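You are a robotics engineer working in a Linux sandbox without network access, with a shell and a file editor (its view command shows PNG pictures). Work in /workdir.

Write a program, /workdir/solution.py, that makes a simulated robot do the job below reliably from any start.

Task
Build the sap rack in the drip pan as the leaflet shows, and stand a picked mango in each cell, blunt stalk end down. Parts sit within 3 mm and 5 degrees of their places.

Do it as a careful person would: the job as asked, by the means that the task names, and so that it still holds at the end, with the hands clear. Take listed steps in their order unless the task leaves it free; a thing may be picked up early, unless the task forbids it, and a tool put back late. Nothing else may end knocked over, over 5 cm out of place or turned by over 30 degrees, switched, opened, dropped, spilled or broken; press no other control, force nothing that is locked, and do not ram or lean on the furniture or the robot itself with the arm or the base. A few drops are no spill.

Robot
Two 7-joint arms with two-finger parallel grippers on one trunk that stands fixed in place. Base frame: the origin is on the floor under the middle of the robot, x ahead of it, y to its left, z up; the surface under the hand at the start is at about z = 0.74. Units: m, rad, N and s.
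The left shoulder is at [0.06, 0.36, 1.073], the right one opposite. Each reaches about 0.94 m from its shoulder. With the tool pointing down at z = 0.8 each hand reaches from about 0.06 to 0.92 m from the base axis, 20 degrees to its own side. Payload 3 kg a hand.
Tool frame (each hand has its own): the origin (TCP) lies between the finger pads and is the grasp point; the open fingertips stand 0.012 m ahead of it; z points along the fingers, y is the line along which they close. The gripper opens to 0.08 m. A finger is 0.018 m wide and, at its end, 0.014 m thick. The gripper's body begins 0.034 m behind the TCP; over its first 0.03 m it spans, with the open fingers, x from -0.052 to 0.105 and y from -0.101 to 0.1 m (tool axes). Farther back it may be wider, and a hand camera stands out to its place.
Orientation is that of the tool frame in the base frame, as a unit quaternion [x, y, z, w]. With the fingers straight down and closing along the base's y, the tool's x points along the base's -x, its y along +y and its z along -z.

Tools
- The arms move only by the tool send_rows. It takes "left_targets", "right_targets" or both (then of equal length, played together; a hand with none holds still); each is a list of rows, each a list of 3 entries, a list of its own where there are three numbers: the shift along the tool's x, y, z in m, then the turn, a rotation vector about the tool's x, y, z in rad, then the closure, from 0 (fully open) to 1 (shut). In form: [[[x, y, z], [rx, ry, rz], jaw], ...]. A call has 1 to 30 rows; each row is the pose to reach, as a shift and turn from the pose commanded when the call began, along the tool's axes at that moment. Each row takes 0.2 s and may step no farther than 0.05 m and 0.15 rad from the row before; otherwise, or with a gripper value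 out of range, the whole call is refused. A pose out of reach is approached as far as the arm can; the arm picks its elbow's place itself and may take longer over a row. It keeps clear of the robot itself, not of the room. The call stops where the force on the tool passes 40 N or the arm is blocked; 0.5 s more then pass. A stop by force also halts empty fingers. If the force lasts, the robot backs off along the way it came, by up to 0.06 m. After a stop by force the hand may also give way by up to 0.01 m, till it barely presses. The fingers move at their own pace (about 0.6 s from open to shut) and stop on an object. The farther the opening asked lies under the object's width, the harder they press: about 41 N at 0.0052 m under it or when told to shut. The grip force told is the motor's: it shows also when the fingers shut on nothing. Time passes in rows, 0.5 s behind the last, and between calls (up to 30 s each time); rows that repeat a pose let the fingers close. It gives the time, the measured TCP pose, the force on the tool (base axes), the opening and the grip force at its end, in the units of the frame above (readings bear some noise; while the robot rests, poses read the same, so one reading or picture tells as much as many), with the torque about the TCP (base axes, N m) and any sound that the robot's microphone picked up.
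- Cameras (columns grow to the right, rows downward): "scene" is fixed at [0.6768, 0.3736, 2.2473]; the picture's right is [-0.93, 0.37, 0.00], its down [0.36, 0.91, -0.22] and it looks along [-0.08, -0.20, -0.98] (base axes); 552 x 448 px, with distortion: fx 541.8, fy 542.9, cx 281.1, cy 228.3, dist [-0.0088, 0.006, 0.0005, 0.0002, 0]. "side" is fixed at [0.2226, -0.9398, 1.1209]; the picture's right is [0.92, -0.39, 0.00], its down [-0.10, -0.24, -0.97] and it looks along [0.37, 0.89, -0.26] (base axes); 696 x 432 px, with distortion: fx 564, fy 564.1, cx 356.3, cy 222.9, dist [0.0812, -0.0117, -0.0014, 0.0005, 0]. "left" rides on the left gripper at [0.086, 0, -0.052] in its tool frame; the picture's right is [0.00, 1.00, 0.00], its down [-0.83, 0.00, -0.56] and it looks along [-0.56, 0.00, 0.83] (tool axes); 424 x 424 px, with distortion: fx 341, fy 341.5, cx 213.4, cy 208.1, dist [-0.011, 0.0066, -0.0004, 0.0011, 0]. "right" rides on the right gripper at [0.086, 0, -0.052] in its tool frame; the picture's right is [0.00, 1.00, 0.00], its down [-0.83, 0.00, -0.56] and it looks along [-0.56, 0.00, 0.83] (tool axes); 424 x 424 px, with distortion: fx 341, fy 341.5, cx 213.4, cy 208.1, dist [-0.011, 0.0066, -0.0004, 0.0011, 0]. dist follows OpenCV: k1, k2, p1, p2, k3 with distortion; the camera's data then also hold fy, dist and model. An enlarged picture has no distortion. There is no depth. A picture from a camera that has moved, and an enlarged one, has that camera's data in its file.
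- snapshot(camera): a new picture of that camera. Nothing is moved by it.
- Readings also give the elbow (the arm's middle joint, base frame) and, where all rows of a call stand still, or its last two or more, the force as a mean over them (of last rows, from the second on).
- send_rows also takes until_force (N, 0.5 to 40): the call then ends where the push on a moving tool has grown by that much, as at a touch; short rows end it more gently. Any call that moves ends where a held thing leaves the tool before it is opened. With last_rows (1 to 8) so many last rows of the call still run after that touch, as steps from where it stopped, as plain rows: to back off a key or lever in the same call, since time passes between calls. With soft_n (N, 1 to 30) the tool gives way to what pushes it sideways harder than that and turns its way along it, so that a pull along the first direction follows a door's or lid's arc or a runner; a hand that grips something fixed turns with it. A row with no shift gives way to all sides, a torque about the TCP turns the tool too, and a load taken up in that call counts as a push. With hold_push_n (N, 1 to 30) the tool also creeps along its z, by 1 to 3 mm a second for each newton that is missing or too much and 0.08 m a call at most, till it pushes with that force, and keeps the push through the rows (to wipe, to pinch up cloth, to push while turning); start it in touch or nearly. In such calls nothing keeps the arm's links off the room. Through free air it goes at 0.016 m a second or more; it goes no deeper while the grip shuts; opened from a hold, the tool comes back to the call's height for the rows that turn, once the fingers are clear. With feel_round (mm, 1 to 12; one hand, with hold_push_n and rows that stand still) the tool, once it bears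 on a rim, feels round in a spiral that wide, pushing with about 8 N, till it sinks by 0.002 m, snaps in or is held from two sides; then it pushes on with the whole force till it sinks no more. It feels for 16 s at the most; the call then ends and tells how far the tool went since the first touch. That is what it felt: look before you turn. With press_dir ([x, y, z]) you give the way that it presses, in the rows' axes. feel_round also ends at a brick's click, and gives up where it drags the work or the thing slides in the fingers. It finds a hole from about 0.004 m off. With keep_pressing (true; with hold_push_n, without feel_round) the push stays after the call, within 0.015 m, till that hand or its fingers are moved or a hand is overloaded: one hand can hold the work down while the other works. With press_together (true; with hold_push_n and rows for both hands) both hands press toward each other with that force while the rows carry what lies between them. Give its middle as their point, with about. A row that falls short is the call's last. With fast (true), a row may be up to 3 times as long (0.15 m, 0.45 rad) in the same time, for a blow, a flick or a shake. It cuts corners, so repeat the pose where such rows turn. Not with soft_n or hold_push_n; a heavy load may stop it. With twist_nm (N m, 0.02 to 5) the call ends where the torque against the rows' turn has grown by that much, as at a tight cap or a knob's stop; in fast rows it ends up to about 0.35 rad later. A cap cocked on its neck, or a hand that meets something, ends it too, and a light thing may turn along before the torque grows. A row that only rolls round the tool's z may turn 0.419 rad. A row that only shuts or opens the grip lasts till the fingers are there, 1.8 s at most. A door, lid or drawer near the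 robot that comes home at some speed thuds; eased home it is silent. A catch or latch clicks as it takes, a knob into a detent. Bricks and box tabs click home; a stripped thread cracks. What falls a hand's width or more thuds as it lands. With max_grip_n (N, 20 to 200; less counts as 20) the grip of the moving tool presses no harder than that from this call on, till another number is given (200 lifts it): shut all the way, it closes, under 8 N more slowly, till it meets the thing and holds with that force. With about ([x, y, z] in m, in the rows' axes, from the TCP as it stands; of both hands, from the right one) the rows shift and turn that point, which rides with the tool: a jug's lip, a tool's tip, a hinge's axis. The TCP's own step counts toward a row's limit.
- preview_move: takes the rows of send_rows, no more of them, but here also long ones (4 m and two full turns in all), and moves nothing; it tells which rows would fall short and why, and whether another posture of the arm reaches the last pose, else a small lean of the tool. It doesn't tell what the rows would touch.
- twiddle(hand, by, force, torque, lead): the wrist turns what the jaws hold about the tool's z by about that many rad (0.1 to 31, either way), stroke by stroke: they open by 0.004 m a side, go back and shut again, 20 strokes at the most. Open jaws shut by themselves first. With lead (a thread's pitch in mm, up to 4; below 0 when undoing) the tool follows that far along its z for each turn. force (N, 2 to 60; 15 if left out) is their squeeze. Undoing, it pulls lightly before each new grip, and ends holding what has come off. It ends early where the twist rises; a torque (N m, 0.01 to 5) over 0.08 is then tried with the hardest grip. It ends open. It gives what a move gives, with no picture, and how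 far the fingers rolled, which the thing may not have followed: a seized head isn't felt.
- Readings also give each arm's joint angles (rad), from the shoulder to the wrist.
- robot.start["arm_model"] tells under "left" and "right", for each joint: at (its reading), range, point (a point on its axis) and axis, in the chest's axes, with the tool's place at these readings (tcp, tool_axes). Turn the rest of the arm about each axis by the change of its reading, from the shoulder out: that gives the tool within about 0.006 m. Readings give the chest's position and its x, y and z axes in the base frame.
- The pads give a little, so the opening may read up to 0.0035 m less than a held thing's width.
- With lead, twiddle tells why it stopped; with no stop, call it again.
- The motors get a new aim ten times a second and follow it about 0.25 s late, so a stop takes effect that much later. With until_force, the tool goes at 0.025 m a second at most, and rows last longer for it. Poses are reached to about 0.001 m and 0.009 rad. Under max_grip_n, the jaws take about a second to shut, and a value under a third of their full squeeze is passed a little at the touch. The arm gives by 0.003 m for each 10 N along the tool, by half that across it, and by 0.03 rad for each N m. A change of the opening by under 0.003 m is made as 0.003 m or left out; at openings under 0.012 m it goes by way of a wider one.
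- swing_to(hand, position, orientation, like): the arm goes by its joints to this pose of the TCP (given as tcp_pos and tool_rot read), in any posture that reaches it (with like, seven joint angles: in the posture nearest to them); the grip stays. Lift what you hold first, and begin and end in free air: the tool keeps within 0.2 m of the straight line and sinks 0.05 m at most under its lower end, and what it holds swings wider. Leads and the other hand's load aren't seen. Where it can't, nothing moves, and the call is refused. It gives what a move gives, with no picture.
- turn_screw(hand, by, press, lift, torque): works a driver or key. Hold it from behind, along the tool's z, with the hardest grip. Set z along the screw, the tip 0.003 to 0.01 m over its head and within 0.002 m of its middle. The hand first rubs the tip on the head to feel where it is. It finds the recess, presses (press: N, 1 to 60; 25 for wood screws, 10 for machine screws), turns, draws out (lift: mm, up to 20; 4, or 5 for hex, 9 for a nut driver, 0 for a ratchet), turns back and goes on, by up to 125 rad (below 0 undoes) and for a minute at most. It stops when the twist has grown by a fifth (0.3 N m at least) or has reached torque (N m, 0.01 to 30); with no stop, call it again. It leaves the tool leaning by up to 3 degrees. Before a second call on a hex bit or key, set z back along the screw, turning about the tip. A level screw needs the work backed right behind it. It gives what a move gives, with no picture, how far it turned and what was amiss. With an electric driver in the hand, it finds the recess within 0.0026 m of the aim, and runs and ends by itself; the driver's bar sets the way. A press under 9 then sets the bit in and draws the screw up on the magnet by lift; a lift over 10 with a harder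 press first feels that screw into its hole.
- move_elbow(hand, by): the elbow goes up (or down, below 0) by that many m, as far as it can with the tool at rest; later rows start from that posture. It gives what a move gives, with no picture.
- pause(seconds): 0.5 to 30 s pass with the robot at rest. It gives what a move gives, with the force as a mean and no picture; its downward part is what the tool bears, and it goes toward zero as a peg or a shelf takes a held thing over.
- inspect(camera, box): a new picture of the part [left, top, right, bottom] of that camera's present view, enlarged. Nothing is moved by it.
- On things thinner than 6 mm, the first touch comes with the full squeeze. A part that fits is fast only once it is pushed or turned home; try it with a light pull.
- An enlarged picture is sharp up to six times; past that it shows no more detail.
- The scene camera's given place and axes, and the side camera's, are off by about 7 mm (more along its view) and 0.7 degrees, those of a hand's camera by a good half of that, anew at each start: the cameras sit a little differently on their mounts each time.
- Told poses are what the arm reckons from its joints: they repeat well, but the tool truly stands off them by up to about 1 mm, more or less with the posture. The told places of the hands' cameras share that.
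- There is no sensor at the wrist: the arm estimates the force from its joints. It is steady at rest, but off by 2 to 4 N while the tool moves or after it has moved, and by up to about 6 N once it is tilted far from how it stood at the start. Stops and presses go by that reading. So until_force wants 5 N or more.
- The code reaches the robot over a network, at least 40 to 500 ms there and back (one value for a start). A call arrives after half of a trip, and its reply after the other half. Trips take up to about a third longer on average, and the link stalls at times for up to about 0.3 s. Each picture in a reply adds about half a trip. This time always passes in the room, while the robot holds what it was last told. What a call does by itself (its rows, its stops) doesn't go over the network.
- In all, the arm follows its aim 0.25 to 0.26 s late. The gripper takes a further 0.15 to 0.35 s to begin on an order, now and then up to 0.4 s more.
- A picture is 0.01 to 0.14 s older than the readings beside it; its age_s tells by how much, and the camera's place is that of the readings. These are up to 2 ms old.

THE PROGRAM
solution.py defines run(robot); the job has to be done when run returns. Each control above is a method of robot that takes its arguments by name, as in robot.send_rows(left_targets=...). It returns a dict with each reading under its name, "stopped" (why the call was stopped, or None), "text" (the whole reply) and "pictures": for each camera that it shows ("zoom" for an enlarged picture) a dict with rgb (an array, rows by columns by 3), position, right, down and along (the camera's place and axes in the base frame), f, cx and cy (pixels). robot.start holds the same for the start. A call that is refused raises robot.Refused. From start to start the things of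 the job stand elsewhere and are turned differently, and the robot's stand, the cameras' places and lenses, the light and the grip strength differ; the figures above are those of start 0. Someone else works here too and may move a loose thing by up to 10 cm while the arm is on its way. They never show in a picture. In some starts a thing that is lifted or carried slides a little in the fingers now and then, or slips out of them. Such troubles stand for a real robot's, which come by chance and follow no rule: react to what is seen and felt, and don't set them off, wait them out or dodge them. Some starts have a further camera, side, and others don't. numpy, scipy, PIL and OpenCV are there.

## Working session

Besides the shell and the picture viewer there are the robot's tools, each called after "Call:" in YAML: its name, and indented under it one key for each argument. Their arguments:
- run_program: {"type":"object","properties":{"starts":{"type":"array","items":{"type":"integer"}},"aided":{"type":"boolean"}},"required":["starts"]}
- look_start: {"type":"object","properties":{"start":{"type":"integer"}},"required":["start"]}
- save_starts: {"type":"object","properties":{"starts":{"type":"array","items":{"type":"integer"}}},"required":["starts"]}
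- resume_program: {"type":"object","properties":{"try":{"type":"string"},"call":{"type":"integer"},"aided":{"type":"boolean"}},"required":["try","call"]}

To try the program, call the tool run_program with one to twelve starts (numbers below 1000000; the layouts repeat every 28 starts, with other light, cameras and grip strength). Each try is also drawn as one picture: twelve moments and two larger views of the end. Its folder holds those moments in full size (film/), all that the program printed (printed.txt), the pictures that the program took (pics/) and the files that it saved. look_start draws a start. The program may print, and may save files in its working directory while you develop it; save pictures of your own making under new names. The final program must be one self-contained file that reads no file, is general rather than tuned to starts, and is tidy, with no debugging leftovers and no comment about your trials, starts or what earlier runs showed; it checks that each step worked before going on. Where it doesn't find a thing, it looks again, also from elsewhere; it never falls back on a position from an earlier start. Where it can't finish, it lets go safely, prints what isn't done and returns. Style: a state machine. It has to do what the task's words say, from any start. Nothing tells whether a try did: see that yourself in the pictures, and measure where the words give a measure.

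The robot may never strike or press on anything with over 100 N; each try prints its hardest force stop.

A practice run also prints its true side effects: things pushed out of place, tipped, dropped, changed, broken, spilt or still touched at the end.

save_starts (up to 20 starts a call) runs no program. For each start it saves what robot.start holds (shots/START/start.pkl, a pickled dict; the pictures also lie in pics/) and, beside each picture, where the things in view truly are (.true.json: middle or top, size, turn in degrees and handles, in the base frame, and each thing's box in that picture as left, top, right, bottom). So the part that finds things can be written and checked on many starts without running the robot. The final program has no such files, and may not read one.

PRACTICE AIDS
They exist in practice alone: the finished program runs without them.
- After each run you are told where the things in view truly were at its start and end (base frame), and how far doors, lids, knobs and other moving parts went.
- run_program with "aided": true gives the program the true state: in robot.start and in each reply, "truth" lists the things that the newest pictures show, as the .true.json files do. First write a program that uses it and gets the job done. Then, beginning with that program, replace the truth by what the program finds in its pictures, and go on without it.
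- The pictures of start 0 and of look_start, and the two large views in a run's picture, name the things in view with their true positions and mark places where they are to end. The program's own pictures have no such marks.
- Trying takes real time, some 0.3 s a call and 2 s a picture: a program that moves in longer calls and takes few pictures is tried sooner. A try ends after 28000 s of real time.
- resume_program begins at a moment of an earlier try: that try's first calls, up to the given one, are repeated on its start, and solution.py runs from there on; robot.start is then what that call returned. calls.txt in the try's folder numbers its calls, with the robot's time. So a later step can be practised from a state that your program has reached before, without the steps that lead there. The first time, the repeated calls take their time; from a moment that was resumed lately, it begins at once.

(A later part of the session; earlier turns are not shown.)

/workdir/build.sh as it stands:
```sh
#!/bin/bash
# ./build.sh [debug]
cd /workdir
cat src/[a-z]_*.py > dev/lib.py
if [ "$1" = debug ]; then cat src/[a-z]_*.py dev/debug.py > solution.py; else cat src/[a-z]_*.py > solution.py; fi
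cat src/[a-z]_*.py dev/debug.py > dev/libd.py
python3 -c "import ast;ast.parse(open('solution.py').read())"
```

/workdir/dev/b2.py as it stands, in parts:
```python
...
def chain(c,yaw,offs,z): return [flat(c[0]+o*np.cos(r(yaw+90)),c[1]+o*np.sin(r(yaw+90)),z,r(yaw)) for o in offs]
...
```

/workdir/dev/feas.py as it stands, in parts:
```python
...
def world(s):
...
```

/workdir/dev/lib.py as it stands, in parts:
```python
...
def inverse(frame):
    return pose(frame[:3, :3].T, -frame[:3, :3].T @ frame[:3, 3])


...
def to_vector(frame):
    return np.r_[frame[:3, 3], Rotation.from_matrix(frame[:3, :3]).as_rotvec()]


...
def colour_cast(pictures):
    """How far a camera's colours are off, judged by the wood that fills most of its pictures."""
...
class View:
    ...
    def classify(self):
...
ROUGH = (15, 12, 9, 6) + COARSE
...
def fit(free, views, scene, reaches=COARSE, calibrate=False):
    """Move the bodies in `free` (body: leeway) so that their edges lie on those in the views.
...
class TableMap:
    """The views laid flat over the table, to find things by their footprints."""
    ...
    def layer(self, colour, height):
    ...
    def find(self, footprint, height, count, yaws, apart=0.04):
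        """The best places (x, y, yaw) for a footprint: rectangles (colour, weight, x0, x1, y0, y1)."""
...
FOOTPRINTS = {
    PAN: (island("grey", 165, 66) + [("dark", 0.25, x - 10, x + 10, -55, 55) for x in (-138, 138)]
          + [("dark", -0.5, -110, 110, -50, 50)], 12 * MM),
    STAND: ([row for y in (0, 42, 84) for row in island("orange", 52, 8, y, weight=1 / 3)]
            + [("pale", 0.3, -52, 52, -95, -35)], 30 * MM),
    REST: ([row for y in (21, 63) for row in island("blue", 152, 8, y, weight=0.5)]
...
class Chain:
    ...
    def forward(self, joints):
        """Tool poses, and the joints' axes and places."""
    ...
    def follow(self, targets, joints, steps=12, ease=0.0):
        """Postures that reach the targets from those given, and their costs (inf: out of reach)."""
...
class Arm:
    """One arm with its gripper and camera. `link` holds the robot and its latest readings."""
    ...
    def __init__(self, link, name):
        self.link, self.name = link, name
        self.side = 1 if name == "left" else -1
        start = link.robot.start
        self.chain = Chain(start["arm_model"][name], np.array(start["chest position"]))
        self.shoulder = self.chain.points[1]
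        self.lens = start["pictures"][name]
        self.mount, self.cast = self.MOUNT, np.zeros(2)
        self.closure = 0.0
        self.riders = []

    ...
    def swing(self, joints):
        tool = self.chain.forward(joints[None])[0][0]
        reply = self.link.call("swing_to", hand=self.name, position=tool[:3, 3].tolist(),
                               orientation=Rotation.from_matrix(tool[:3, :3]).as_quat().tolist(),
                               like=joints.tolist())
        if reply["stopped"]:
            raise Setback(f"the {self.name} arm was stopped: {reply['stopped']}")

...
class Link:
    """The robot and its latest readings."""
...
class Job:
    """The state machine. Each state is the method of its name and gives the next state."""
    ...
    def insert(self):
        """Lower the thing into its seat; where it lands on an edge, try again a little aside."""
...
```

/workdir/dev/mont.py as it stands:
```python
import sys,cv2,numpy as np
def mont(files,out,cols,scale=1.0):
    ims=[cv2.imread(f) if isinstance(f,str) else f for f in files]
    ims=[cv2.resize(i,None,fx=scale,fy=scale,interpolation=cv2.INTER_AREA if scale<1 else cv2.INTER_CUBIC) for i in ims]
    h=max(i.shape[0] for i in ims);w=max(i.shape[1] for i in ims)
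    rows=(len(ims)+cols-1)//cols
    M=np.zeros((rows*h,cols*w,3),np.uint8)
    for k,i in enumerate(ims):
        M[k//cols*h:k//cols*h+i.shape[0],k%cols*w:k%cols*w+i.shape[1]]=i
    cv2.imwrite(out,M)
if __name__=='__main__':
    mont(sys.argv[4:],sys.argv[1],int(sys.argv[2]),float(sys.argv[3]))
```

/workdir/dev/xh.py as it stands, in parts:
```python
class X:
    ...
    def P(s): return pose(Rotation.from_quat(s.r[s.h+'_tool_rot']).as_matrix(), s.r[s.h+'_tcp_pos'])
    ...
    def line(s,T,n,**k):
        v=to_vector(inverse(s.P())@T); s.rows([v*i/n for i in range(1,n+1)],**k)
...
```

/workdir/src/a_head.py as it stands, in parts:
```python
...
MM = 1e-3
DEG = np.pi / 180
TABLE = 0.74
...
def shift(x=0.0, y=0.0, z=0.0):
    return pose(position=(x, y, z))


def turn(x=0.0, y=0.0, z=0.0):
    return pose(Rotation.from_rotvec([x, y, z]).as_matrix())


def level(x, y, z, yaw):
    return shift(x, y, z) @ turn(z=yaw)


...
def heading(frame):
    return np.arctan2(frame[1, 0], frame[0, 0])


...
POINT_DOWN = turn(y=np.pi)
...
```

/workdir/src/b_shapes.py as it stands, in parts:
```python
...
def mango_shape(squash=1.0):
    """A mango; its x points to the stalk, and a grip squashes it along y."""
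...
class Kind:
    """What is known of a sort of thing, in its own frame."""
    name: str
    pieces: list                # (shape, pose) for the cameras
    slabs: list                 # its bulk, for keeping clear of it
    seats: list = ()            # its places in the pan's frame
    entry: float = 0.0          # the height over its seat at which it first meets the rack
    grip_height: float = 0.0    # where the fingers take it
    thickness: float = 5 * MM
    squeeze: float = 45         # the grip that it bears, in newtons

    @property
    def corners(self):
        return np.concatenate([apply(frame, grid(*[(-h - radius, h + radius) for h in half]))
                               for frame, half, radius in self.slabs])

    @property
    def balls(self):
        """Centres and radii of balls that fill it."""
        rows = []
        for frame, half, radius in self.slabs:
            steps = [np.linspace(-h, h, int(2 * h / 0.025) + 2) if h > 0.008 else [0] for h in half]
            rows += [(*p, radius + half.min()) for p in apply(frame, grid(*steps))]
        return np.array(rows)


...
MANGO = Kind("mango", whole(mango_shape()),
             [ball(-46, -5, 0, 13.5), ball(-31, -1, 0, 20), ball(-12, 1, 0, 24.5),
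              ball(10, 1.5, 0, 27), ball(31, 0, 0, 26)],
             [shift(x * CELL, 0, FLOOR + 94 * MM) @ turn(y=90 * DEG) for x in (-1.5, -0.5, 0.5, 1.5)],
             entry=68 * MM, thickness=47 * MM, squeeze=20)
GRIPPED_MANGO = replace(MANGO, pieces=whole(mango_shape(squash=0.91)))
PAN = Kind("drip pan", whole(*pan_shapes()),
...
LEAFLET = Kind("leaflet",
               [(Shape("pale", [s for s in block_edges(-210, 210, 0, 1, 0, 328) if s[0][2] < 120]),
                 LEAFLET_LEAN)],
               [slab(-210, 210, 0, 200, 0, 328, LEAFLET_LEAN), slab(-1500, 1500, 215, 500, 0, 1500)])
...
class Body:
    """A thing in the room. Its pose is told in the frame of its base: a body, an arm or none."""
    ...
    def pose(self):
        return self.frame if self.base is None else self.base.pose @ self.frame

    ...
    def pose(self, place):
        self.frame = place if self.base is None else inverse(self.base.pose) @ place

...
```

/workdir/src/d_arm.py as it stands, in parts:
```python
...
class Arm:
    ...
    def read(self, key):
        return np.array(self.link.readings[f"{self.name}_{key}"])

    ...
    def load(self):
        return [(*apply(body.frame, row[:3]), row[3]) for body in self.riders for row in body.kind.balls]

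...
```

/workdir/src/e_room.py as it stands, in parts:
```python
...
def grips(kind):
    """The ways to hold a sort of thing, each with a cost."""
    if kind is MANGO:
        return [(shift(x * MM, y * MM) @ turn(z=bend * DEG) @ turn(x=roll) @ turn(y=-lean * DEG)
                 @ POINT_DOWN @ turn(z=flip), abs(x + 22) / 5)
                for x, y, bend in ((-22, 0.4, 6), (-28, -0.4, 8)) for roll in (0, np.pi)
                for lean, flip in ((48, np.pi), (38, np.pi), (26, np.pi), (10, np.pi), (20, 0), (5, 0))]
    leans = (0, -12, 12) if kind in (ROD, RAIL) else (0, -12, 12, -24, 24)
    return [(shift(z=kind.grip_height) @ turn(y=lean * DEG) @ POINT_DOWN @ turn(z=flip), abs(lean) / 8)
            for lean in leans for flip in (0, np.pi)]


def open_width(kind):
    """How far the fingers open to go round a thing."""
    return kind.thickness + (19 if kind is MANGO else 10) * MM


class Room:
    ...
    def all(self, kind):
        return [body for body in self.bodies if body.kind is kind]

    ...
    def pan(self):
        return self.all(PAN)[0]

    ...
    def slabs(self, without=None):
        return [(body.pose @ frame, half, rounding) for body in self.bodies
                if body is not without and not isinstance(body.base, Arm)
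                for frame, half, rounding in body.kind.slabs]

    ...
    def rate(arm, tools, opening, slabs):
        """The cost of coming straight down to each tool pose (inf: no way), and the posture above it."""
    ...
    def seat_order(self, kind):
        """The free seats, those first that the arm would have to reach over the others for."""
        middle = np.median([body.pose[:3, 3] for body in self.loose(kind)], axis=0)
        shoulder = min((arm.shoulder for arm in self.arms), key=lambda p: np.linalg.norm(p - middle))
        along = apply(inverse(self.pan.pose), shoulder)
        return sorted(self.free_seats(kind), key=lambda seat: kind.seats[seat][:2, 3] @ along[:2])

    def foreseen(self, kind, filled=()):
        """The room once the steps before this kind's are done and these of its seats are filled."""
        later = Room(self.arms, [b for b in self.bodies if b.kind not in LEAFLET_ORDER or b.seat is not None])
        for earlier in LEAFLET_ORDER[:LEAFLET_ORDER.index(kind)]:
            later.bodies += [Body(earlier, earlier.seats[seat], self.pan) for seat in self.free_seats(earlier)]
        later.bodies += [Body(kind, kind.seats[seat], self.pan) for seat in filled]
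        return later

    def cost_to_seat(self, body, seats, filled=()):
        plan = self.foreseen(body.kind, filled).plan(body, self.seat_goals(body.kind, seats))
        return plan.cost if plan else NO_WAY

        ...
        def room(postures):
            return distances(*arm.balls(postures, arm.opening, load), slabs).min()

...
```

```bash
cd /workdir
cat dev/feas.py; cat dev/lay.py | head -30; python3 dev/mont.py dev/m.png 3 1 shots/6/pics/*scene.png shots/8/pics/*scene.png shots/1/pics/*scene.png
```

```text
# offline planning feasibility from truth
from lib import *
import pickle,json,sys,time
np.set_printoptions(precision=2,suppress=True,linewidth=200)
class R: pass
def world(s):
    r=R(); r.start=pickle.load(open(f'shots/{s}/start.pkl','rb')); job=Job(r)
    th={}
    for cam in('scene','side','left','right'):
        try:
            for t in json.load(open(f'shots/{s}/pics/000_{cam}.true.json'))['things']: th[(t['name'],tuple(t['centre']))]=t
        except FileNotFoundError: pass
    T=list(th.values()); g=lambda n:[t for t in T if t['name']==n]
    t=g('drip pan')[0]; B=job.room.bodies
    B.append(Body(PAN,level(*t['centre'][:2],TABLE,t['yaw']*DEG)))
    for kind,n,first in((STAND,'plate stand','end plate'),(REST,'rail rest','bearer rod')):
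        p=g(first)[0]; yaw=p['yaw']*DEG
        if g(n): t=g(n)[0]
        else:
            ps=g(first)+g('cell divider' if kind is STAND else 'side rail'); t=dict(centre=np.mean([q['centre'] for q in ps],0))
        F=level(*t['centre'][:2],TABLE,yaw)
        if apply(inverse(F),p['centre'])[1]>0: F=F@HALF_TURN
        b=Body(kind,F); b.riders=[Body(k,f,b) for k,f in STORES[kind]]; B+= [b]+b.riders
    for t in g('picked mango'): B.append(Body(MANGO,lying_mango(*t['centre'][:2],t['yaw']*DEG,False)))
    return job,r
if __name__=='__main__':
  for s in map(int,sys.argv[1:]):
    job,r=world(s); out=[]; t0=time.time()
    far=max(b.pose[0,3] for b in job.room.bodies)
    job.room.bodies.append(Body(LEAFLET,level(max(far+0.07,0.82),0.03,TABLE,-np.pi/2)))
    job.doubtful=[b for k in LEAFLET_ORDER for b in job.room.loose(k)]
    for _ in range(20):
        try: st=job.choose()
        except Setback as e: out.append(str(e)); break
        if st is State.FINISH: break
        p=job.plan; tool=p.goal.pose@p.grip
        out.append(f"{p.body.kind.name.split()[-1][:3]}{p.goal.seat}{p.arm.name[0]}:{p.cost:.1f}/{np.degrees(np.arccos(min(1,-tool[2,2]))):.0f}")
        p.body.rebase(p.goal.base); p.body.frame=p.goal.frame; p.body.seat=p.goal.seat
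    print(s,f'{time.time()-t0:.0f}s',' '.join(out),flush=True)
from feas import *
from mont import mont
ims=[]
for s in range(20):
    job,r=world(s); im=np.full((330,430,3),255,np.uint8)
    px=lambda p:(int(215-p[1]*330),int(325-p[0]*330))
    for b in job.room.bodies:
        if b.kind is MANGO:
            for c in b.kind.balls: cv2.circle(im,px(apply(b.pose,c[:3])),int(c[3]*330),(0,160,0),-1)
            cv2.circle(im,px(apply(b.pose,[0.055,0,0])),3,(0,0,255),-1)
        else:
            h=cv2.convexHull(np.array([px(p) for p in apply(b.pose,b.kind.corners)]))
            cv2.polylines(im,[h],True,{PAN:(0,0,0),RAIL:(255,0,0),DIVIDER:(0,128,255)}.get(b.kind,(128,128,128)),1)
    for y in(-.36,.36): cv2.circle(im,px((.06,y)),4,(0,0,0),-1); cv2.circle(im,px((.06,y)),int(.8*330),(200,200,200),1)
    cv2.putText(im,str(s),(5,20),0,0.7,(0,0,0),2); cv2.rectangle(im,(0,0),(429,329),(0,0,0),1); ims.append(im)
mont(ims,'dev/m.png',4,0.9)
```

View /workdir/dev/m.png

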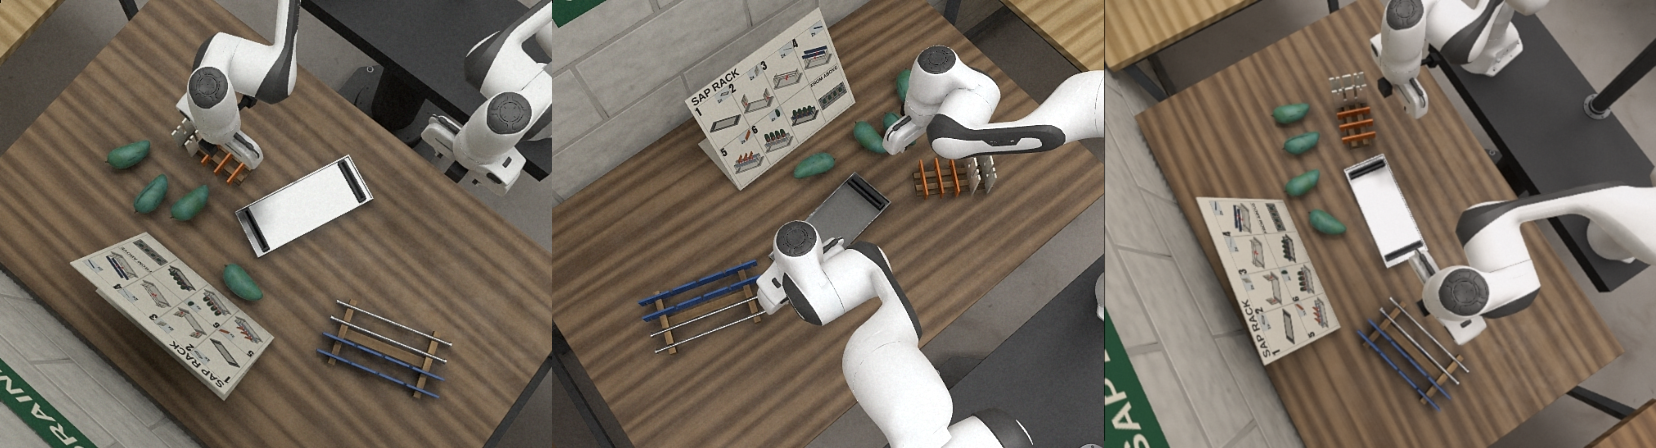

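```bash
cd /workdir && python3 - <<'E'
import re
p='src/b_shapes.py'; s=open(p).read()
s=s.replace("""    squeeze: float = 45         # the grip that it bears, in newtons
""","")
s=s.replace("entry=68 * MM, thickness=47 * MM, squeeze=20)","entry=68 * MM, thickness=51.8 * MM)")
s=s.replace("mango_shape(squash=0.91)","mango_shape(squash=0.955)")
open(p,'w').write(s)
p='src/e_room.py'; s=open(p).read()
s=s.replace("""abs(x + 22) / 5)
                for x, y, bend in ((-22, 0.4, 6), (-28, -0.4, 8)) for roll""","""abs(x + 19) / 3)
                for x, y, bend in ((-19, 0.6, 5), (-24, 0.2, 6)) for roll""")
open(p,'w').write(s)
E
./build.sh debug; cat > dev/t7.py <<'E'
from feas import *
for s in map(int,sys.argv[1:]):
    job,r=world(s); room=job.room
    far=max(b.pose[0,3] for b in room.bodies)
    room.bodies.append(Body(LEAFLET,level(max(far+0.07,0.82),0.03,TABLE,-np.pi/2)))
    print(s,'pan',room.pan.pose[:2,3],heading(room.pan.pose)/DEG,'far',far)
    seats=room.seat_order(MANGO); print(seats,[ (room.pan.pose@MANGO.seats[k])[:2,3] for k in seats])
    for b in room.all(MANGO):
        print(b.pose[:2,3],round(heading(b.pose)/DEG),[round(room.cost_to_seat(b,[k],seats[:i]),1) for i,k in enumerate(seats)],[round(room.cost_to_seat(b,[k],[]),1) for k in seats])
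    for fill in ([],seats[:3]):
      later=room.foreseen(MANGO,fill)
      for arm in room.arms:
        c,_=room.rate(arm,b.pose@np.array([g for g,_ in grips(MANGO)]),open_width(MANGO),later.slabs()); print(arm.name,c)
E
python3 dev/t7.py 6 8
```

```text
6 pan [0.63 0.05] 157.0 far 0.885
[0, 1, 2, 3] [array([0.73, 0.01]), array([0.66, 0.04]), array([0.6 , 0.07]), array([0.53, 0.09])]
[ 0.81 -0.17] -8 [np.float64(3.0), np.float64(5.4), np.float64(6.0), np.float64(4.3)] [np.float64(3.0), np.float64(3.0), np.float64(3.0), np.float64(3.1)]
[ 0.85 -0.26] 4 [np.float64(3.0), np.float64(6.6), np.float64(6.1), np.float64(3.0)] [np.float64(3.0), np.float64(3.0), np.float64(3.0), np.float64(3.0)]
[ 0.81 -0.38] -24 [np.float64(3.0), np.float64(6.4), np.float64(6.8), np.float64(4.2)] [np.float64(3.0), np.float64(2.9), np.float64(3.0), np.float64(3.1)]
[0.89 0.06] -94 [50.0, 50.0, 50.0, 50.0] [50.0, 50.0, 50.0, 50.0]
right [inf inf inf inf inf inf inf inf inf inf inf inf inf inf inf inf inf inf inf inf inf inf inf inf]
left [inf inf inf inf inf inf inf inf inf inf inf inf inf inf inf inf inf inf inf inf inf inf inf inf]
right [inf inf inf inf inf inf inf inf inf inf inf inf inf inf inf inf inf inf inf inf inf inf inf inf]
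left [inf inf inf inf inf inf inf inf inf inf inf inf inf inf inf inf inf inf inf inf inf inf inf inf]
8 pan [0.66 0.11] -82.0 far 0.854
[0, 1, 2, 3] [array([0.65, 0.21]), array([0.66, 0.14]), array([0.66, 0.07]), array([0.67, 0.01])]
[ 0.8  -0.14] 6 [np.float64(3.5), np.float64(5.4), np.float64(5.4), np.float64(2.9)] [np.float64(3.5), np.float64(3.6), np.float64(3.7), np.float64(2.9)]
[ 0.77 -0.22] 0 [np.float64(3.5), np.float64(5.7), np.float64(5.4), np.float64(2.8)] [np.float64(3.5), np.float64(3.5), np.float64(3.7), np.float64(2.8)]
[ 0.85 -0.33] -32 [np.float64(3.5), np.float64(3.4), np.float64(3.4), np.float64(2.9)] [np.float64(3.5), np.float64(3.4), np.float64(3.4), np.float64(2.9)]
[0.83 0.03] -109 [50.0, 50.0, 50.0, 50.0] [50.0, 50.0, 50.0, 50.0]
right [inf inf inf inf inf inf inf inf inf inf inf inf inf inf inf inf inf inf inf inf inf inf inf inf]
left [inf inf inf inf inf inf inf inf inf inf inf inf inf inf inf inf inf inf inf inf inf inf inf inf]
right [inf inf inf inf inf inf inf inf inf inf inf inf inf inf inf inf inf inf inf inf inf inf inf inf]
left [inf inf inf inf inf inf inf inf inf inf inf inf inf inf inf inf inf inf inf inf inf inf inf inf]
```

```bash
cd /workdir && python3 - <<'E'
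import json,glob,numpy as np
for s in range(20):
    th={}
    for f in glob.glob(f'shots/{s}/pics/*.true.json'):
        for t in json.load(open(f))['things']: th[(t['name'],tuple(t['centre']))]=t
    L=[t for t in th.values() if t['name']=='leaflet']; P=[t for t in th.values() if t['name']=='drip pan'][0]
    M=sorted([t for t in th.values() if 'mango' in t['name']],key=lambda t:t['centre'][1])
    print(s,'pan',P['centre'][:2],P['yaw'],'leaf',[(l['centre'][:2],l['yaw']) for l in L],' '.join(f"({m['centre'][0]:.2f},{m['centre'][1]:.2f},{m['yaw']:.0f})" for m in M))
E
grep -h "leaflet" runs/010_start*/debug.txt | head
```

```text
0 pan [0.527, 0.002] 78.0 leaf [] (0.73,-0.42,17) (0.68,-0.32,-5) (0.69,-0.23,1) (0.69,0.05,-91)
1 pan [0.602, -0.063] -98.0 leaf [] (0.69,-0.48,-13) (0.71,-0.37,-5) (0.77,-0.26,3) (0.77,-0.11,-59)
2 pan [0.496, 0.099] -13.0 leaf [] (0.56,-0.33,10) (0.79,-0.27,12) (0.62,-0.17,-9) (0.74,0.09,-86)
3 pan [0.449, 0.108] 149.0 leaf [] (0.64,-0.36,39) (0.60,-0.20,4) (0.71,-0.09,20) (0.71,0.11,-99)
4 pan [0.422, -0.014] 146.0 leaf [] (0.67,-0.43,11) (0.68,-0.32,-15) (0.71,-0.22,-8) (0.70,-0.10,-81)
5 pan [0.454, 0.05] -174.0 leaf [] (0.62,-0.32,5) (0.70,-0.22,8) (0.60,-0.11,-13) (0.72,0.04,-64)
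6 pan [0.63, 0.054] 157.0 leaf [([1.031, -0.005], -90.0)] (0.81,-0.38,-24) (0.85,-0.26,4) (0.81,-0.17,-8) (0.89,0.06,-94)
7 pan [0.468, 0.022] -153.0 leaf [] (0.72,-0.38,-13) (0.78,-0.28,-4) (0.73,-0.14,20) (0.72,0.09,-72)
8 pan [0.66, 0.108] -82.0 leaf [] (0.85,-0.33,-32) (0.77,-0.22,0) (0.80,-0.14,6) (0.83,0.03,-109)
9 pan [0.521, 0.115] 129.0 leaf [] (0.83,-0.33,17) (0.82,-0.21,-8) (0.85,-0.10,-3) (0.86,0.09,-68)
10 pan [0.51, 0.015] -38.0 leaf [] (0.70,-0.47,23) (0.72,-0.33,1) (0.71,-0.23,16) (0.76,-0.02,-52)
11 pan [0.467, 0.12] 162.0 leaf [] (0.58,-0.36,-13) (0.71,-0.18,26) (0.64,-0.08,3) (0.73,0.16,-108)
12 pan [0.593, 0.043] -97.0 leaf [] (0.71,-0.41,-8) (0.79,-0.28,2) (0.77,-0.17,-6) (0.75,-0.05,-67)
13 pan [0.493, 0.007] 164.0 leaf [] (0.70,-0.42,26) (0.61,-0.32,4) (0.61,-0.19,-13) (0.73,-0.04,-94)
14 pan [0.405, 0.096] -140.0 leaf [] (0.78,-0.30,-2) (0.75,-0.21,5) (0.77,-0.12,5) (0.73,0.14,-120)
15 pan [0.57, 0.044] 156.0 leaf [] (0.88,-0.41,25) (0.82,-0.30,0) (0.80,-0.19,-29) (0.83,0.02,-80)
16 pan [0.545, 0.026] -81.0 leaf [] (0.81,-0.39,-31) (0.72,-0.27,-8) (0.73,-0.15,-15) (0.73,-0.00,-92)
17 pan [0.539, 0.119] -167.0 leaf [] (0.70,-0.28,31) (0.82,-0.13,0) (0.64,-0.12,2) (0.77,-0.01,-93)
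18 pan [0.552, 0.065] -47.0 leaf [] (0.83,-0.34,31) (0.66,-0.27,-14) (0.70,-0.18,3) (0.76,0.12,-83)
19 pan [0.609, 0.08] -100.0 leaf [] (0.93,-0.30,34) (0.81,-0.19,0) (0.79,-0.10,-20) (0.76,0.14,-89)
[18]    leaflet [835.04 -15.07 740.  ] -96.1 up 1.0
[31]    leaflet [835.04 -15.07 740.  ] -96.1 up 1.0
[18]    leaflet [832.99 237.23 740.03] -92.6 up 1.0
[31]    leaflet [832.99 237.23 740.03] -92.6 up 1.0
[18]    leaflet [842.15  26.83 739.96] -97.5 up 1.0
[31]    leaflet [842.15  26.83 739.96] -97.5 up 1.0
```

```bash
cd /workdir && cat > dev/t7.py <<'E'
from feas import *
LEAF={6:(0.938,-0.005,-90),8:(0.895,0.0,-90),9:(0.925,0,-90),15:(0.895,0,-90)}
for s in map(int,sys.argv[1:]):
    job,r=world(s); room=job.room
    room.bodies.append(Body(LEAFLET,level(*LEAF[s][:2],TABLE,LEAF[s][2]*DEG)))
    b=max(room.all(MANGO),key=lambda b:b.pose[1,3])
    P=list(product((-19,-8),(-20,0,20,38,55),(0,-12,12,-24,24),(0,-10,10,-18,18,-25,25),(0,np.pi)))
    G=np.array([shift(x*MM,0.6*MM)@turn(z=(5+yaw)*DEG)@turn(x=roll*DEG)@shift(z=abs(roll)*0.3*MM)@turn(y=-lean*DEG)@POINT_DOWN@turn(z=flip) for x,lean,yaw,roll,flip in P])
    for arm in room.arms:
        c,_=room.rate(arm,b.pose@G,0.064,room.slabs(without=b))
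        print(s,arm.name,np.isfinite(c).sum())
        k=sorted(np.flatnonzero(np.isfinite(c)),key=lambda i:c[i]+abs(P[i][2])/6+abs(P[i][3])/5)[:8]
        for i in k: print('   ',np.round(P[i]),round(c[i],1))
E
python3 dev/t7.py 6 8
```

```text
6 right 0
6 left 15
    [-19.  38.  24.  10.   3.] 4.7
    [-19.  38.  24.  18.   3.] 3.1
    [-8. 38. 12. 18.  3.] 5.8
    [-8. 38. 24. 10.  3.] 5.6
    [-19.  38.  12.  18.   3.] 6.1
    [-19  20  24  18   0] 4.7
    [-8 20  0 25  0] 7.9
    [-8. 38. 12. 25.  3.] 6.1
8 right 5
    [ -8. -20.   0.  25.   3.] 7.2
    [ -8. -20.  12.  25.   3.] 6.1
    [ -8 -20  12  25   0] 8.3
    [ -8. -20.  24.  25.   3.] 8.0
    [ -8 -20  24  25   0] 8.2
8 left 89
    [-8  0  0 18  0] 1.3
    [-8.  0.  0. 18.  3.] 1.6
    [-8 20  0 18  0] 2.0
    [-8. 20.  0. 18.  3.] 2.2
    [-8 20 12 10  0] 1.8
    [-19  20  12  10   0] 1.9
    [-19   0   0  18   0] 2.4
    [-8. 20. 12. 10.  3.] 2.0
```

```bash
cd /workdir && cat dev/rep.py; cat > dev/t8.py <<'E'
from lib import *
import pickle
np.set_printoptions(precision=2,suppress=True,linewidth=200)
s,log=pickle.load(open('runs/010_start4/log.pkl','rb'))
class R: start=s
job=Job(R); arm=job.arms[0]
for i in range(432,len(log)):
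    c,k,r=log[i]
    if c=='swing_to': print(i+1,c,k['hand'],np.array(k['position']),np.array(k['like']),'->',np.array(r[k['hand']+'_joint angles']))
q=np.array([1.23,0.35,0.19,2.14,-1.2,1.81,-0.71]); q0=np.array(log[435][2]['right_joint angles'])
print(q0, np.array(log[435][2]['left_tcp_pos']))
for f in np.linspace(0,1,9):
    T,ax,pts=arm.chain.forward((q0+(q-q0)*f)[None]); print(T[0,:3,3],T[0,:3,2],'elbow',pts[0,3],'wrist',pts[0,5])
print(arm.chain.low,arm.chain.high)
E
python3 dev/t8.py
```

```text
# offline: rebuild Views from a run's log
import sys; sys.path.insert(0,'/workdir/dev')
from lib import *
import pickle
from mont import mont
np.set_printoptions(precision=2,suppress=True,linewidth=200)
def v6(T):
    v=to_vector(T); return np.r_[v[:3]/MM,v[3:]/DEG]
class R: pass
def load(run):
    st,log=pickle.load(open(f'runs/{run}/log.pkl','rb'))
    r=R(); r.start=st; job=Job(r); link=job.arms[0].link; arms={a.name:a for a in job.arms}; views={}
    for i,(c,k,rep) in enumerate(log,1):
        if 'left_tcp_pos' in rep: link.readings=rep
        if c=='inspect' and k['camera'] in arms: views[i]=View(next(iter(rep['pictures'].values())),arms[k['camera']])
    return job,views,log
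class Replay:
    """A robot that gives the logged replies in order."""
    class Refused(Exception): pass
    def __init__(s,run):
        s.start,s.log=pickle.load(open(f'runs/{run}/log.pkl','rb')); s.i=0
    def __getattr__(s,name):
        def f(**k):
            while s.log[s.i][0]!=name and name=='inspect':
                s.i+=1
            if s.log[s.i][0]!=name: return next(r for c,_,r in s.log[s.i::-1] if 'left_tcp_pos' in r and c!='inspect')
            s.i+=1; return s.log[s.i-1][2]
        return f
def overlay(view,bodies,scene=(),fingers=False,scale=2):
    im=cv2.resize(np.ascontiguousarray(view.picture['rgb'][...,::-1]),None,fx=scale,fy=scale,interpolation=cv2.INTER_CUBIC)
    scene=list(scene)+[b for body in bodies for b in [body]+body.riders if b not in scene]
    sc=view.screens(scene)
    items=[(sh,view.place_of(b)@l,sc) for b in bodies for sh,l in b.pieces(without=bodies)]
    if fingers: items.append((finger_shape(view.opening)[0],view.tool@view.nudge,[]))
    for shape,fr,sc in items:
        e=view.edges(shape,fr,sc); m=view.match(shape,fr,sc,0.6*MM)
        if m is None: continue
        for p,o,g in zip(e[1],e[3],m.confirmed):
            cv2.circle(im,tuple(int(round(x)) for x in (p+0.5)*scale-0.5),1 if scale>1 else 0,((0,255,0) if g else (0,0,255)) if o else (255,255,0),-1)
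    return im
434 swing_to right [ 0.39 -0.06  1.01] [ 0.57 -0.23  0.17  2.49  0.05  0.88 -0.27] -> [ 0.57 -0.23  0.17  2.48  0.05  0.89 -0.27]
436 swing_to right [ 0.39 -0.06  1.07] [ 0.57 -0.31  0.16  2.4   0.06  1.05 -0.28] -> [ 0.57 -0.3   0.17  2.39  0.05  1.05 -0.28]
437 swing_to right [ 0.3  -0.55  1.14] [-0.51 -0.83 -0.13  2.61 -0.09  1.36 -0.57] -> [-0.51 -0.82 -0.12  2.61 -0.1   1.36 -0.57]
[ 0.57 -0.3   0.17  2.39  0.05  1.05 -0.28] [0.3  0.55 1.14]
[ 0.39 -0.06  1.07] [-0. -0. -1.] elbow [ 0.04 -0.36  1.4 ] wrist [ 0.32 -0.11  1.28]
[ 0.37 -0.05  1.05] [-0.   -0.19 -0.98] elbow [ 0.06 -0.34  1.4 ] wrist [ 0.31 -0.08  1.26]
[ 0.36 -0.05  1.02] [ 0.04 -0.38 -0.93] elbow [ 0.08 -0.33  1.4 ] wrist [ 0.3  -0.04  1.24]
[ 0.35 -0.05  1.01] [ 0.13 -0.53 -0.84] elbow [ 0.09 -0.3   1.39] wrist [ 0.29 -0.01  1.22]
[ 0.35 -0.05  1.  ] [ 0.26 -0.64 -0.72] elbow [ 0.1  -0.28  1.39] wrist [0.27 0.02 1.2 ]
[ 0.35 -0.03  0.99] [ 0.41 -0.71 -0.58] elbow [ 0.11 -0.26  1.38] wrist [0.24 0.05 1.17]
[ 0.35 -0.02  0.99] [ 0.56 -0.71 -0.42] elbow [ 0.11 -0.23  1.37] wrist [0.21 0.08 1.15]
[0.34 0.01 0.99] [ 0.71 -0.66 -0.26] elbow [ 0.11 -0.21  1.36] wrist [0.18 0.1  1.12]
[0.33 0.04 1.  ] [ 0.82 -0.56 -0.09] elbow [ 0.11 -0.18  1.34] wrist [0.14 0.12 1.09]
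[-2.86 -1.73 -2.86  0.1  -2.86 -0.58 -3.65] [2.86 1.73 2.86 3.04 2.86 3.12 2.08]
```

```bash
cd /workdir && python3 - <<'E'
import cv2,json,numpy as np,sys
sys.path.insert(0,'dev')
from mont import mont
ims=[]
for s in (1,3,10,13):
    im=cv2.imread(f'shots/{s}/pics/000_scene.png'); c=json.load(open(f'shots/{s}/pics/000_scene.json'))
    R=np.array([c['right'],c['down'],c['along']]); p0=np.array(c['position']); f=c.get('f') or c['fx']
    im=cv2.resize(im,None,fx=1.5,fy=1.5,interpolation=cv2.INTER_CUBIC)
    def px(p):
        q=R@(np.array(p)-p0); return tuple(int(v*1.5) for v in (q[0]/q[2]*f+c['cx'],q[1]/q[2]*f+c['cy']))
    for x in np.arange(-0.3,0.31,0.1):
        for y in np.arange(-0.4,0.41,0.1):
            cv2.circle(im,px((x,y,0.74)),2,(0,0,255) if abs(x)>0.01 and abs(y)>0.01 else (0,255,0),-1)
    cv2.line(im,px((0,0,.74)),px((0,0,1.4)),(255,255,0),1)
    ims.append(im)
mont(ims,'dev/m.png',2,1)
E
```

```text
(no output)
```

View /workdir/dev/m.png

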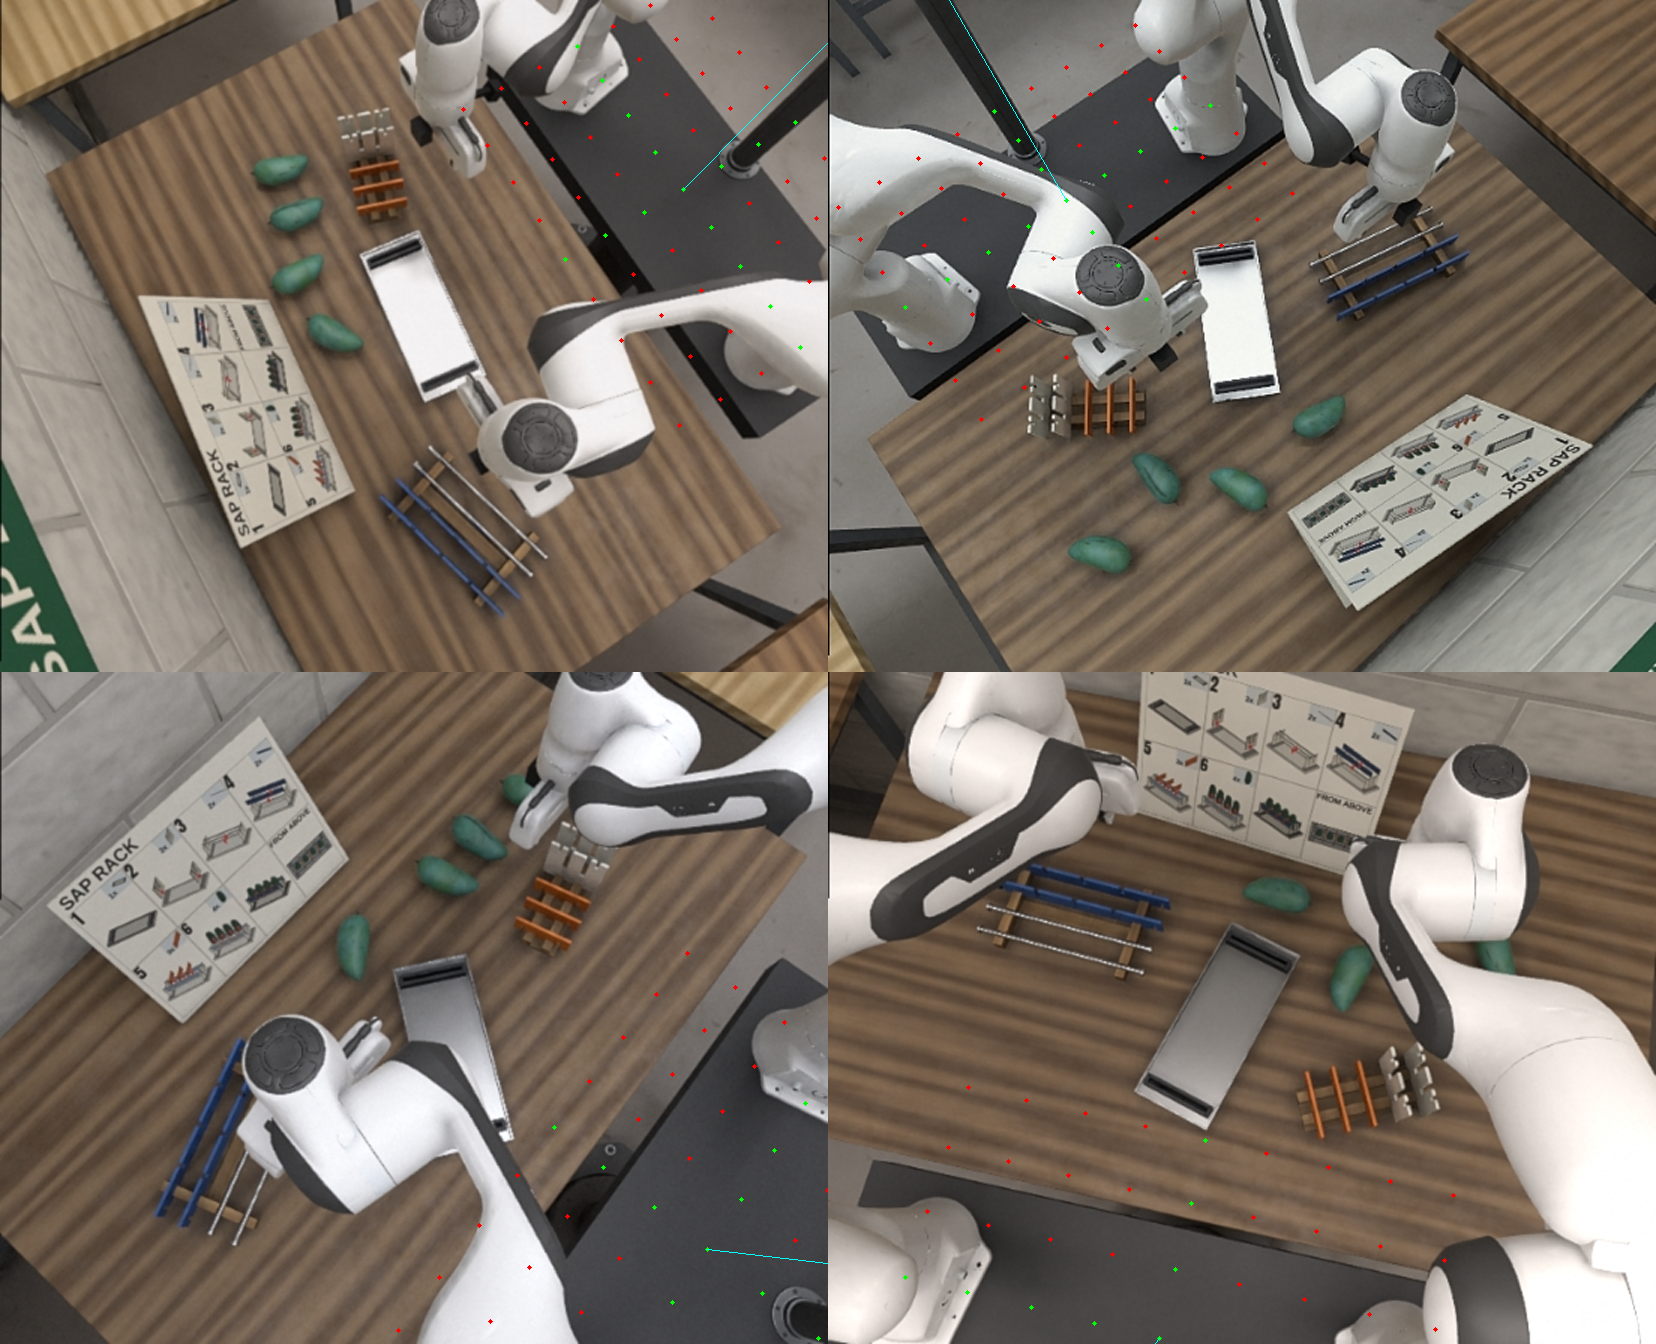

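```bash
cd /workdir && cat > dev/x1.py <<'E'

def run(robot):
    np.set_printoptions(precision=2,suppress=True)
    import pickle
    link=Link(robot); robot.start['arm_model']=MODEL; robot.start['pictures']={'right':None}
    arm=Arm(link,'right'); arm.closure=1.0
    q=np.array([1.23,0.35,0.19,2.14,-1.2,1.81,-0.71]); q0=arm.joints
    T=arm.chain.forward(q[None])[0][0]
    q=arm.chain.follow((shift(z=0.06)@T)[None],q[None])[0][0]
    for f in np.linspace(0,1,9)[1:]:
        t=q0+(q-q0)*f
        try: arm.swing(t); print(f,'ok',arm.joints-t,arm.read('elbow'))
        except Setback as e:
            print(f,e)
            way=to_vector(inverse(arm.pose)@arm.chain.forward(t[None])[0][0])
            r=robot.preview_move(right_targets=[[list(way[:3]*k/8),list(way[3:]*k/8),1.0] for k in range(1,9)]); print(r['text'][:500]); break
E
python3 - <<'E'
import pickle
s,log=pickle.load(open('/workdir/runs/010_start4/log.pkl','rb'))
open('/workdir/dev/x0.py','w').write('\nMODEL='+repr(s['arm_model'])+'\n')
E
cat dev/lib.py dev/x0.py dev/x1.py > solution.py
```

```text
(no output)
```

Call:
resume_program:
  try: "010_start4"
  call: 436

```text
start 4: the program ran to its end; ended at 604 s after 9 calls; force stops 0; side effects: sap mango broken; sap mango broken; sap mango is still touched; picture: runs/021_start4/film.png
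truly, at the start (base frame, m): drip pan middle [0.422, -0.014, 0.753], turned 146.0 degrees; end plate middle [0.459, -0.385, 0.795], turned -28.0 degrees; end plate middle [0.439, -0.422, 0.795], turned -28.0 degrees; cell divider middle [0.519, -0.275, 0.766], turned -28.0 degrees; cell divider middle [0.499, -0.312, 0.766], turned -28.0 degrees; cell divider middle [0.479, -0.348, 0.766], turned -28.0 degrees; bearer rod middle [0.444, 0.32, 0.761], turned -62.0 degrees; side rail middle [0.518, 0.36, 0.766], turned -62.0 degrees; bearer rod middle [0.481, 0.34, 0.761], turned -62.0 degrees; side rail middle [0.555, 0.38, 0.766], turned -62.0 degrees; picked mango middle [0.712, -0.219, 0.763], turned -8.0 degrees; picked mango middle [0.683, -0.317, 0.763], turned -15.0 degrees; picked mango middle [0.667, -0.435, 0.763], turned 11.0 degrees; picked mango middle [0.7, -0.098, 0.763], turned -81.0 degrees; plate stand middle [0.479, -0.348, 0.75], turned -118.0 degrees; rail rest middle [0.5, 0.35, 0.751], turned -62.0 degrees
truly, at the end (base frame, m): drip pan middle [0.422, -0.014, 0.753], turned 146.0 degrees; end plate middle [0.535, -0.092, 0.792], turned 56.0 degrees; end plate middle [0.307, 0.062, 0.792], turned 56.0 degrees; cell divider middle [0.478, -0.053, 0.822], turned 56.0 degrees; cell divider middle [0.364, 0.024, 0.822], turned 56.0 degrees; cell divider middle [0.421, -0.015, 0.822], turned 56.0 degrees; bearer rod middle [0.41, -0.029, 0.784], turned -34.0 degrees; side rail middle [0.44, 0.014, 0.821], turned -34.0 degrees; bearer rod middle [0.432, -0.001, 0.784], turned -34.0 degrees; side rail middle [0.402, -0.044, 0.822], turned -34.0 degrees; picked mango middle [0.339, 0.014, 1.016], turned 105.0 degrees; picked mango middle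 [0.503, -0.065, 0.836], turned -39.0 degrees; picked mango middle [0.392, 0.004, 0.838], turned -18.0 degrees; picked mango middle [0.449, -0.044, 0.839], turned 99.0 degrees
0.125 ok [ 0.  0. -0. -0. -0. -0. -0.] [ 0.06 -0.35  1.4 ]
0.25 ok [-0.05 -0.    0.05  0.    0.   -0.01 -0.01] [ 0.07 -0.33  1.4 ]
0.375 ok [-0.1   0.    0.1  -0.    0.01 -0.   -0.01] [ 0.08 -0.31  1.39]
0.5 ok [-0.15 -0.    0.15  0.    0.   -0.01 -0.  ] [ 0.09 -0.3   1.39]
0.625 ok [-0.19  0.01  0.19 -0.   -0.01  0.01  0.01] [ 0.1  -0.28  1.39]
0.75 ok [-0.04  0.01  0.04 -0.   -0.    0.01  0.  ] [ 0.1  -0.25  1.38]
0.875 ok [-0.07  0.    0.08 -0.   -0.01  0.01  0.01] [ 0.1  -0.23  1.37]
1.0 swing_to was refused: it found no way there; nothing moved
right hand would fall short: row 7, 8 (row 7: the arm would meet the other arm; short by 0.006 m and 0.035 rad; no clear posture reaches the last pose from here; it does with the tool turned by [0.035, 0.017, 0.262] rad about the base axes)
```

```bash
cd /workdir
cat > dev/t8.py <<'E'
from rep import *
ims=[]
for run in ('010_start4','010_start0','010_start14'):
    job,views,log=load(run); V=[v for k,v in views.items() if k<=18]
    for arm in job.arms:
        vs=[v for v in V if v.arm is arm]; arm.cast=colour_cast([v.picture for v in vs]); [v.classify() for v in vs]; fit({},vs,[],ROUGH,calibrate=True)
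    t=TableMap(V); L=t.layer('pale',0.0)
    im=cv2.cvtColor((L*255).astype(np.uint8),cv2.COLOR_GRAY2BGR); ims.append(np.ascontiguousarray(np.rot90(im)[:,::-1]))
    print(np.array(t.find(*FOOTPRINTS[LEAFLET],3,np.arange(-120,-60,3)*DEG,apart=0.02)))
    if run=='010_start4': first=[np.ascontiguousarray(v.picture['rgb'][...,::-1]) for v in V]
    del log
mont([cv2.resize(i,(424,424)) for i in first]+[cv2.resize(i,(424,303)) for i in ims],'dev/m.png',4,0.9)
E
python3 dev/t8.py
```

```text
[[ 0.84  0.02 -1.68]
 [ 0.84  0.04 -1.73]
 [ 0.84 -0.   -1.68]]
[[ 0.84 -0.01 -1.68]
 [ 0.84  0.01 -1.68]
 [ 0.83 -0.03 -1.68]]
[[ 0.83  0.24 -1.62]
 [ 0.83  0.26 -1.62]
 [ 0.83  0.22 -1.62]]
```

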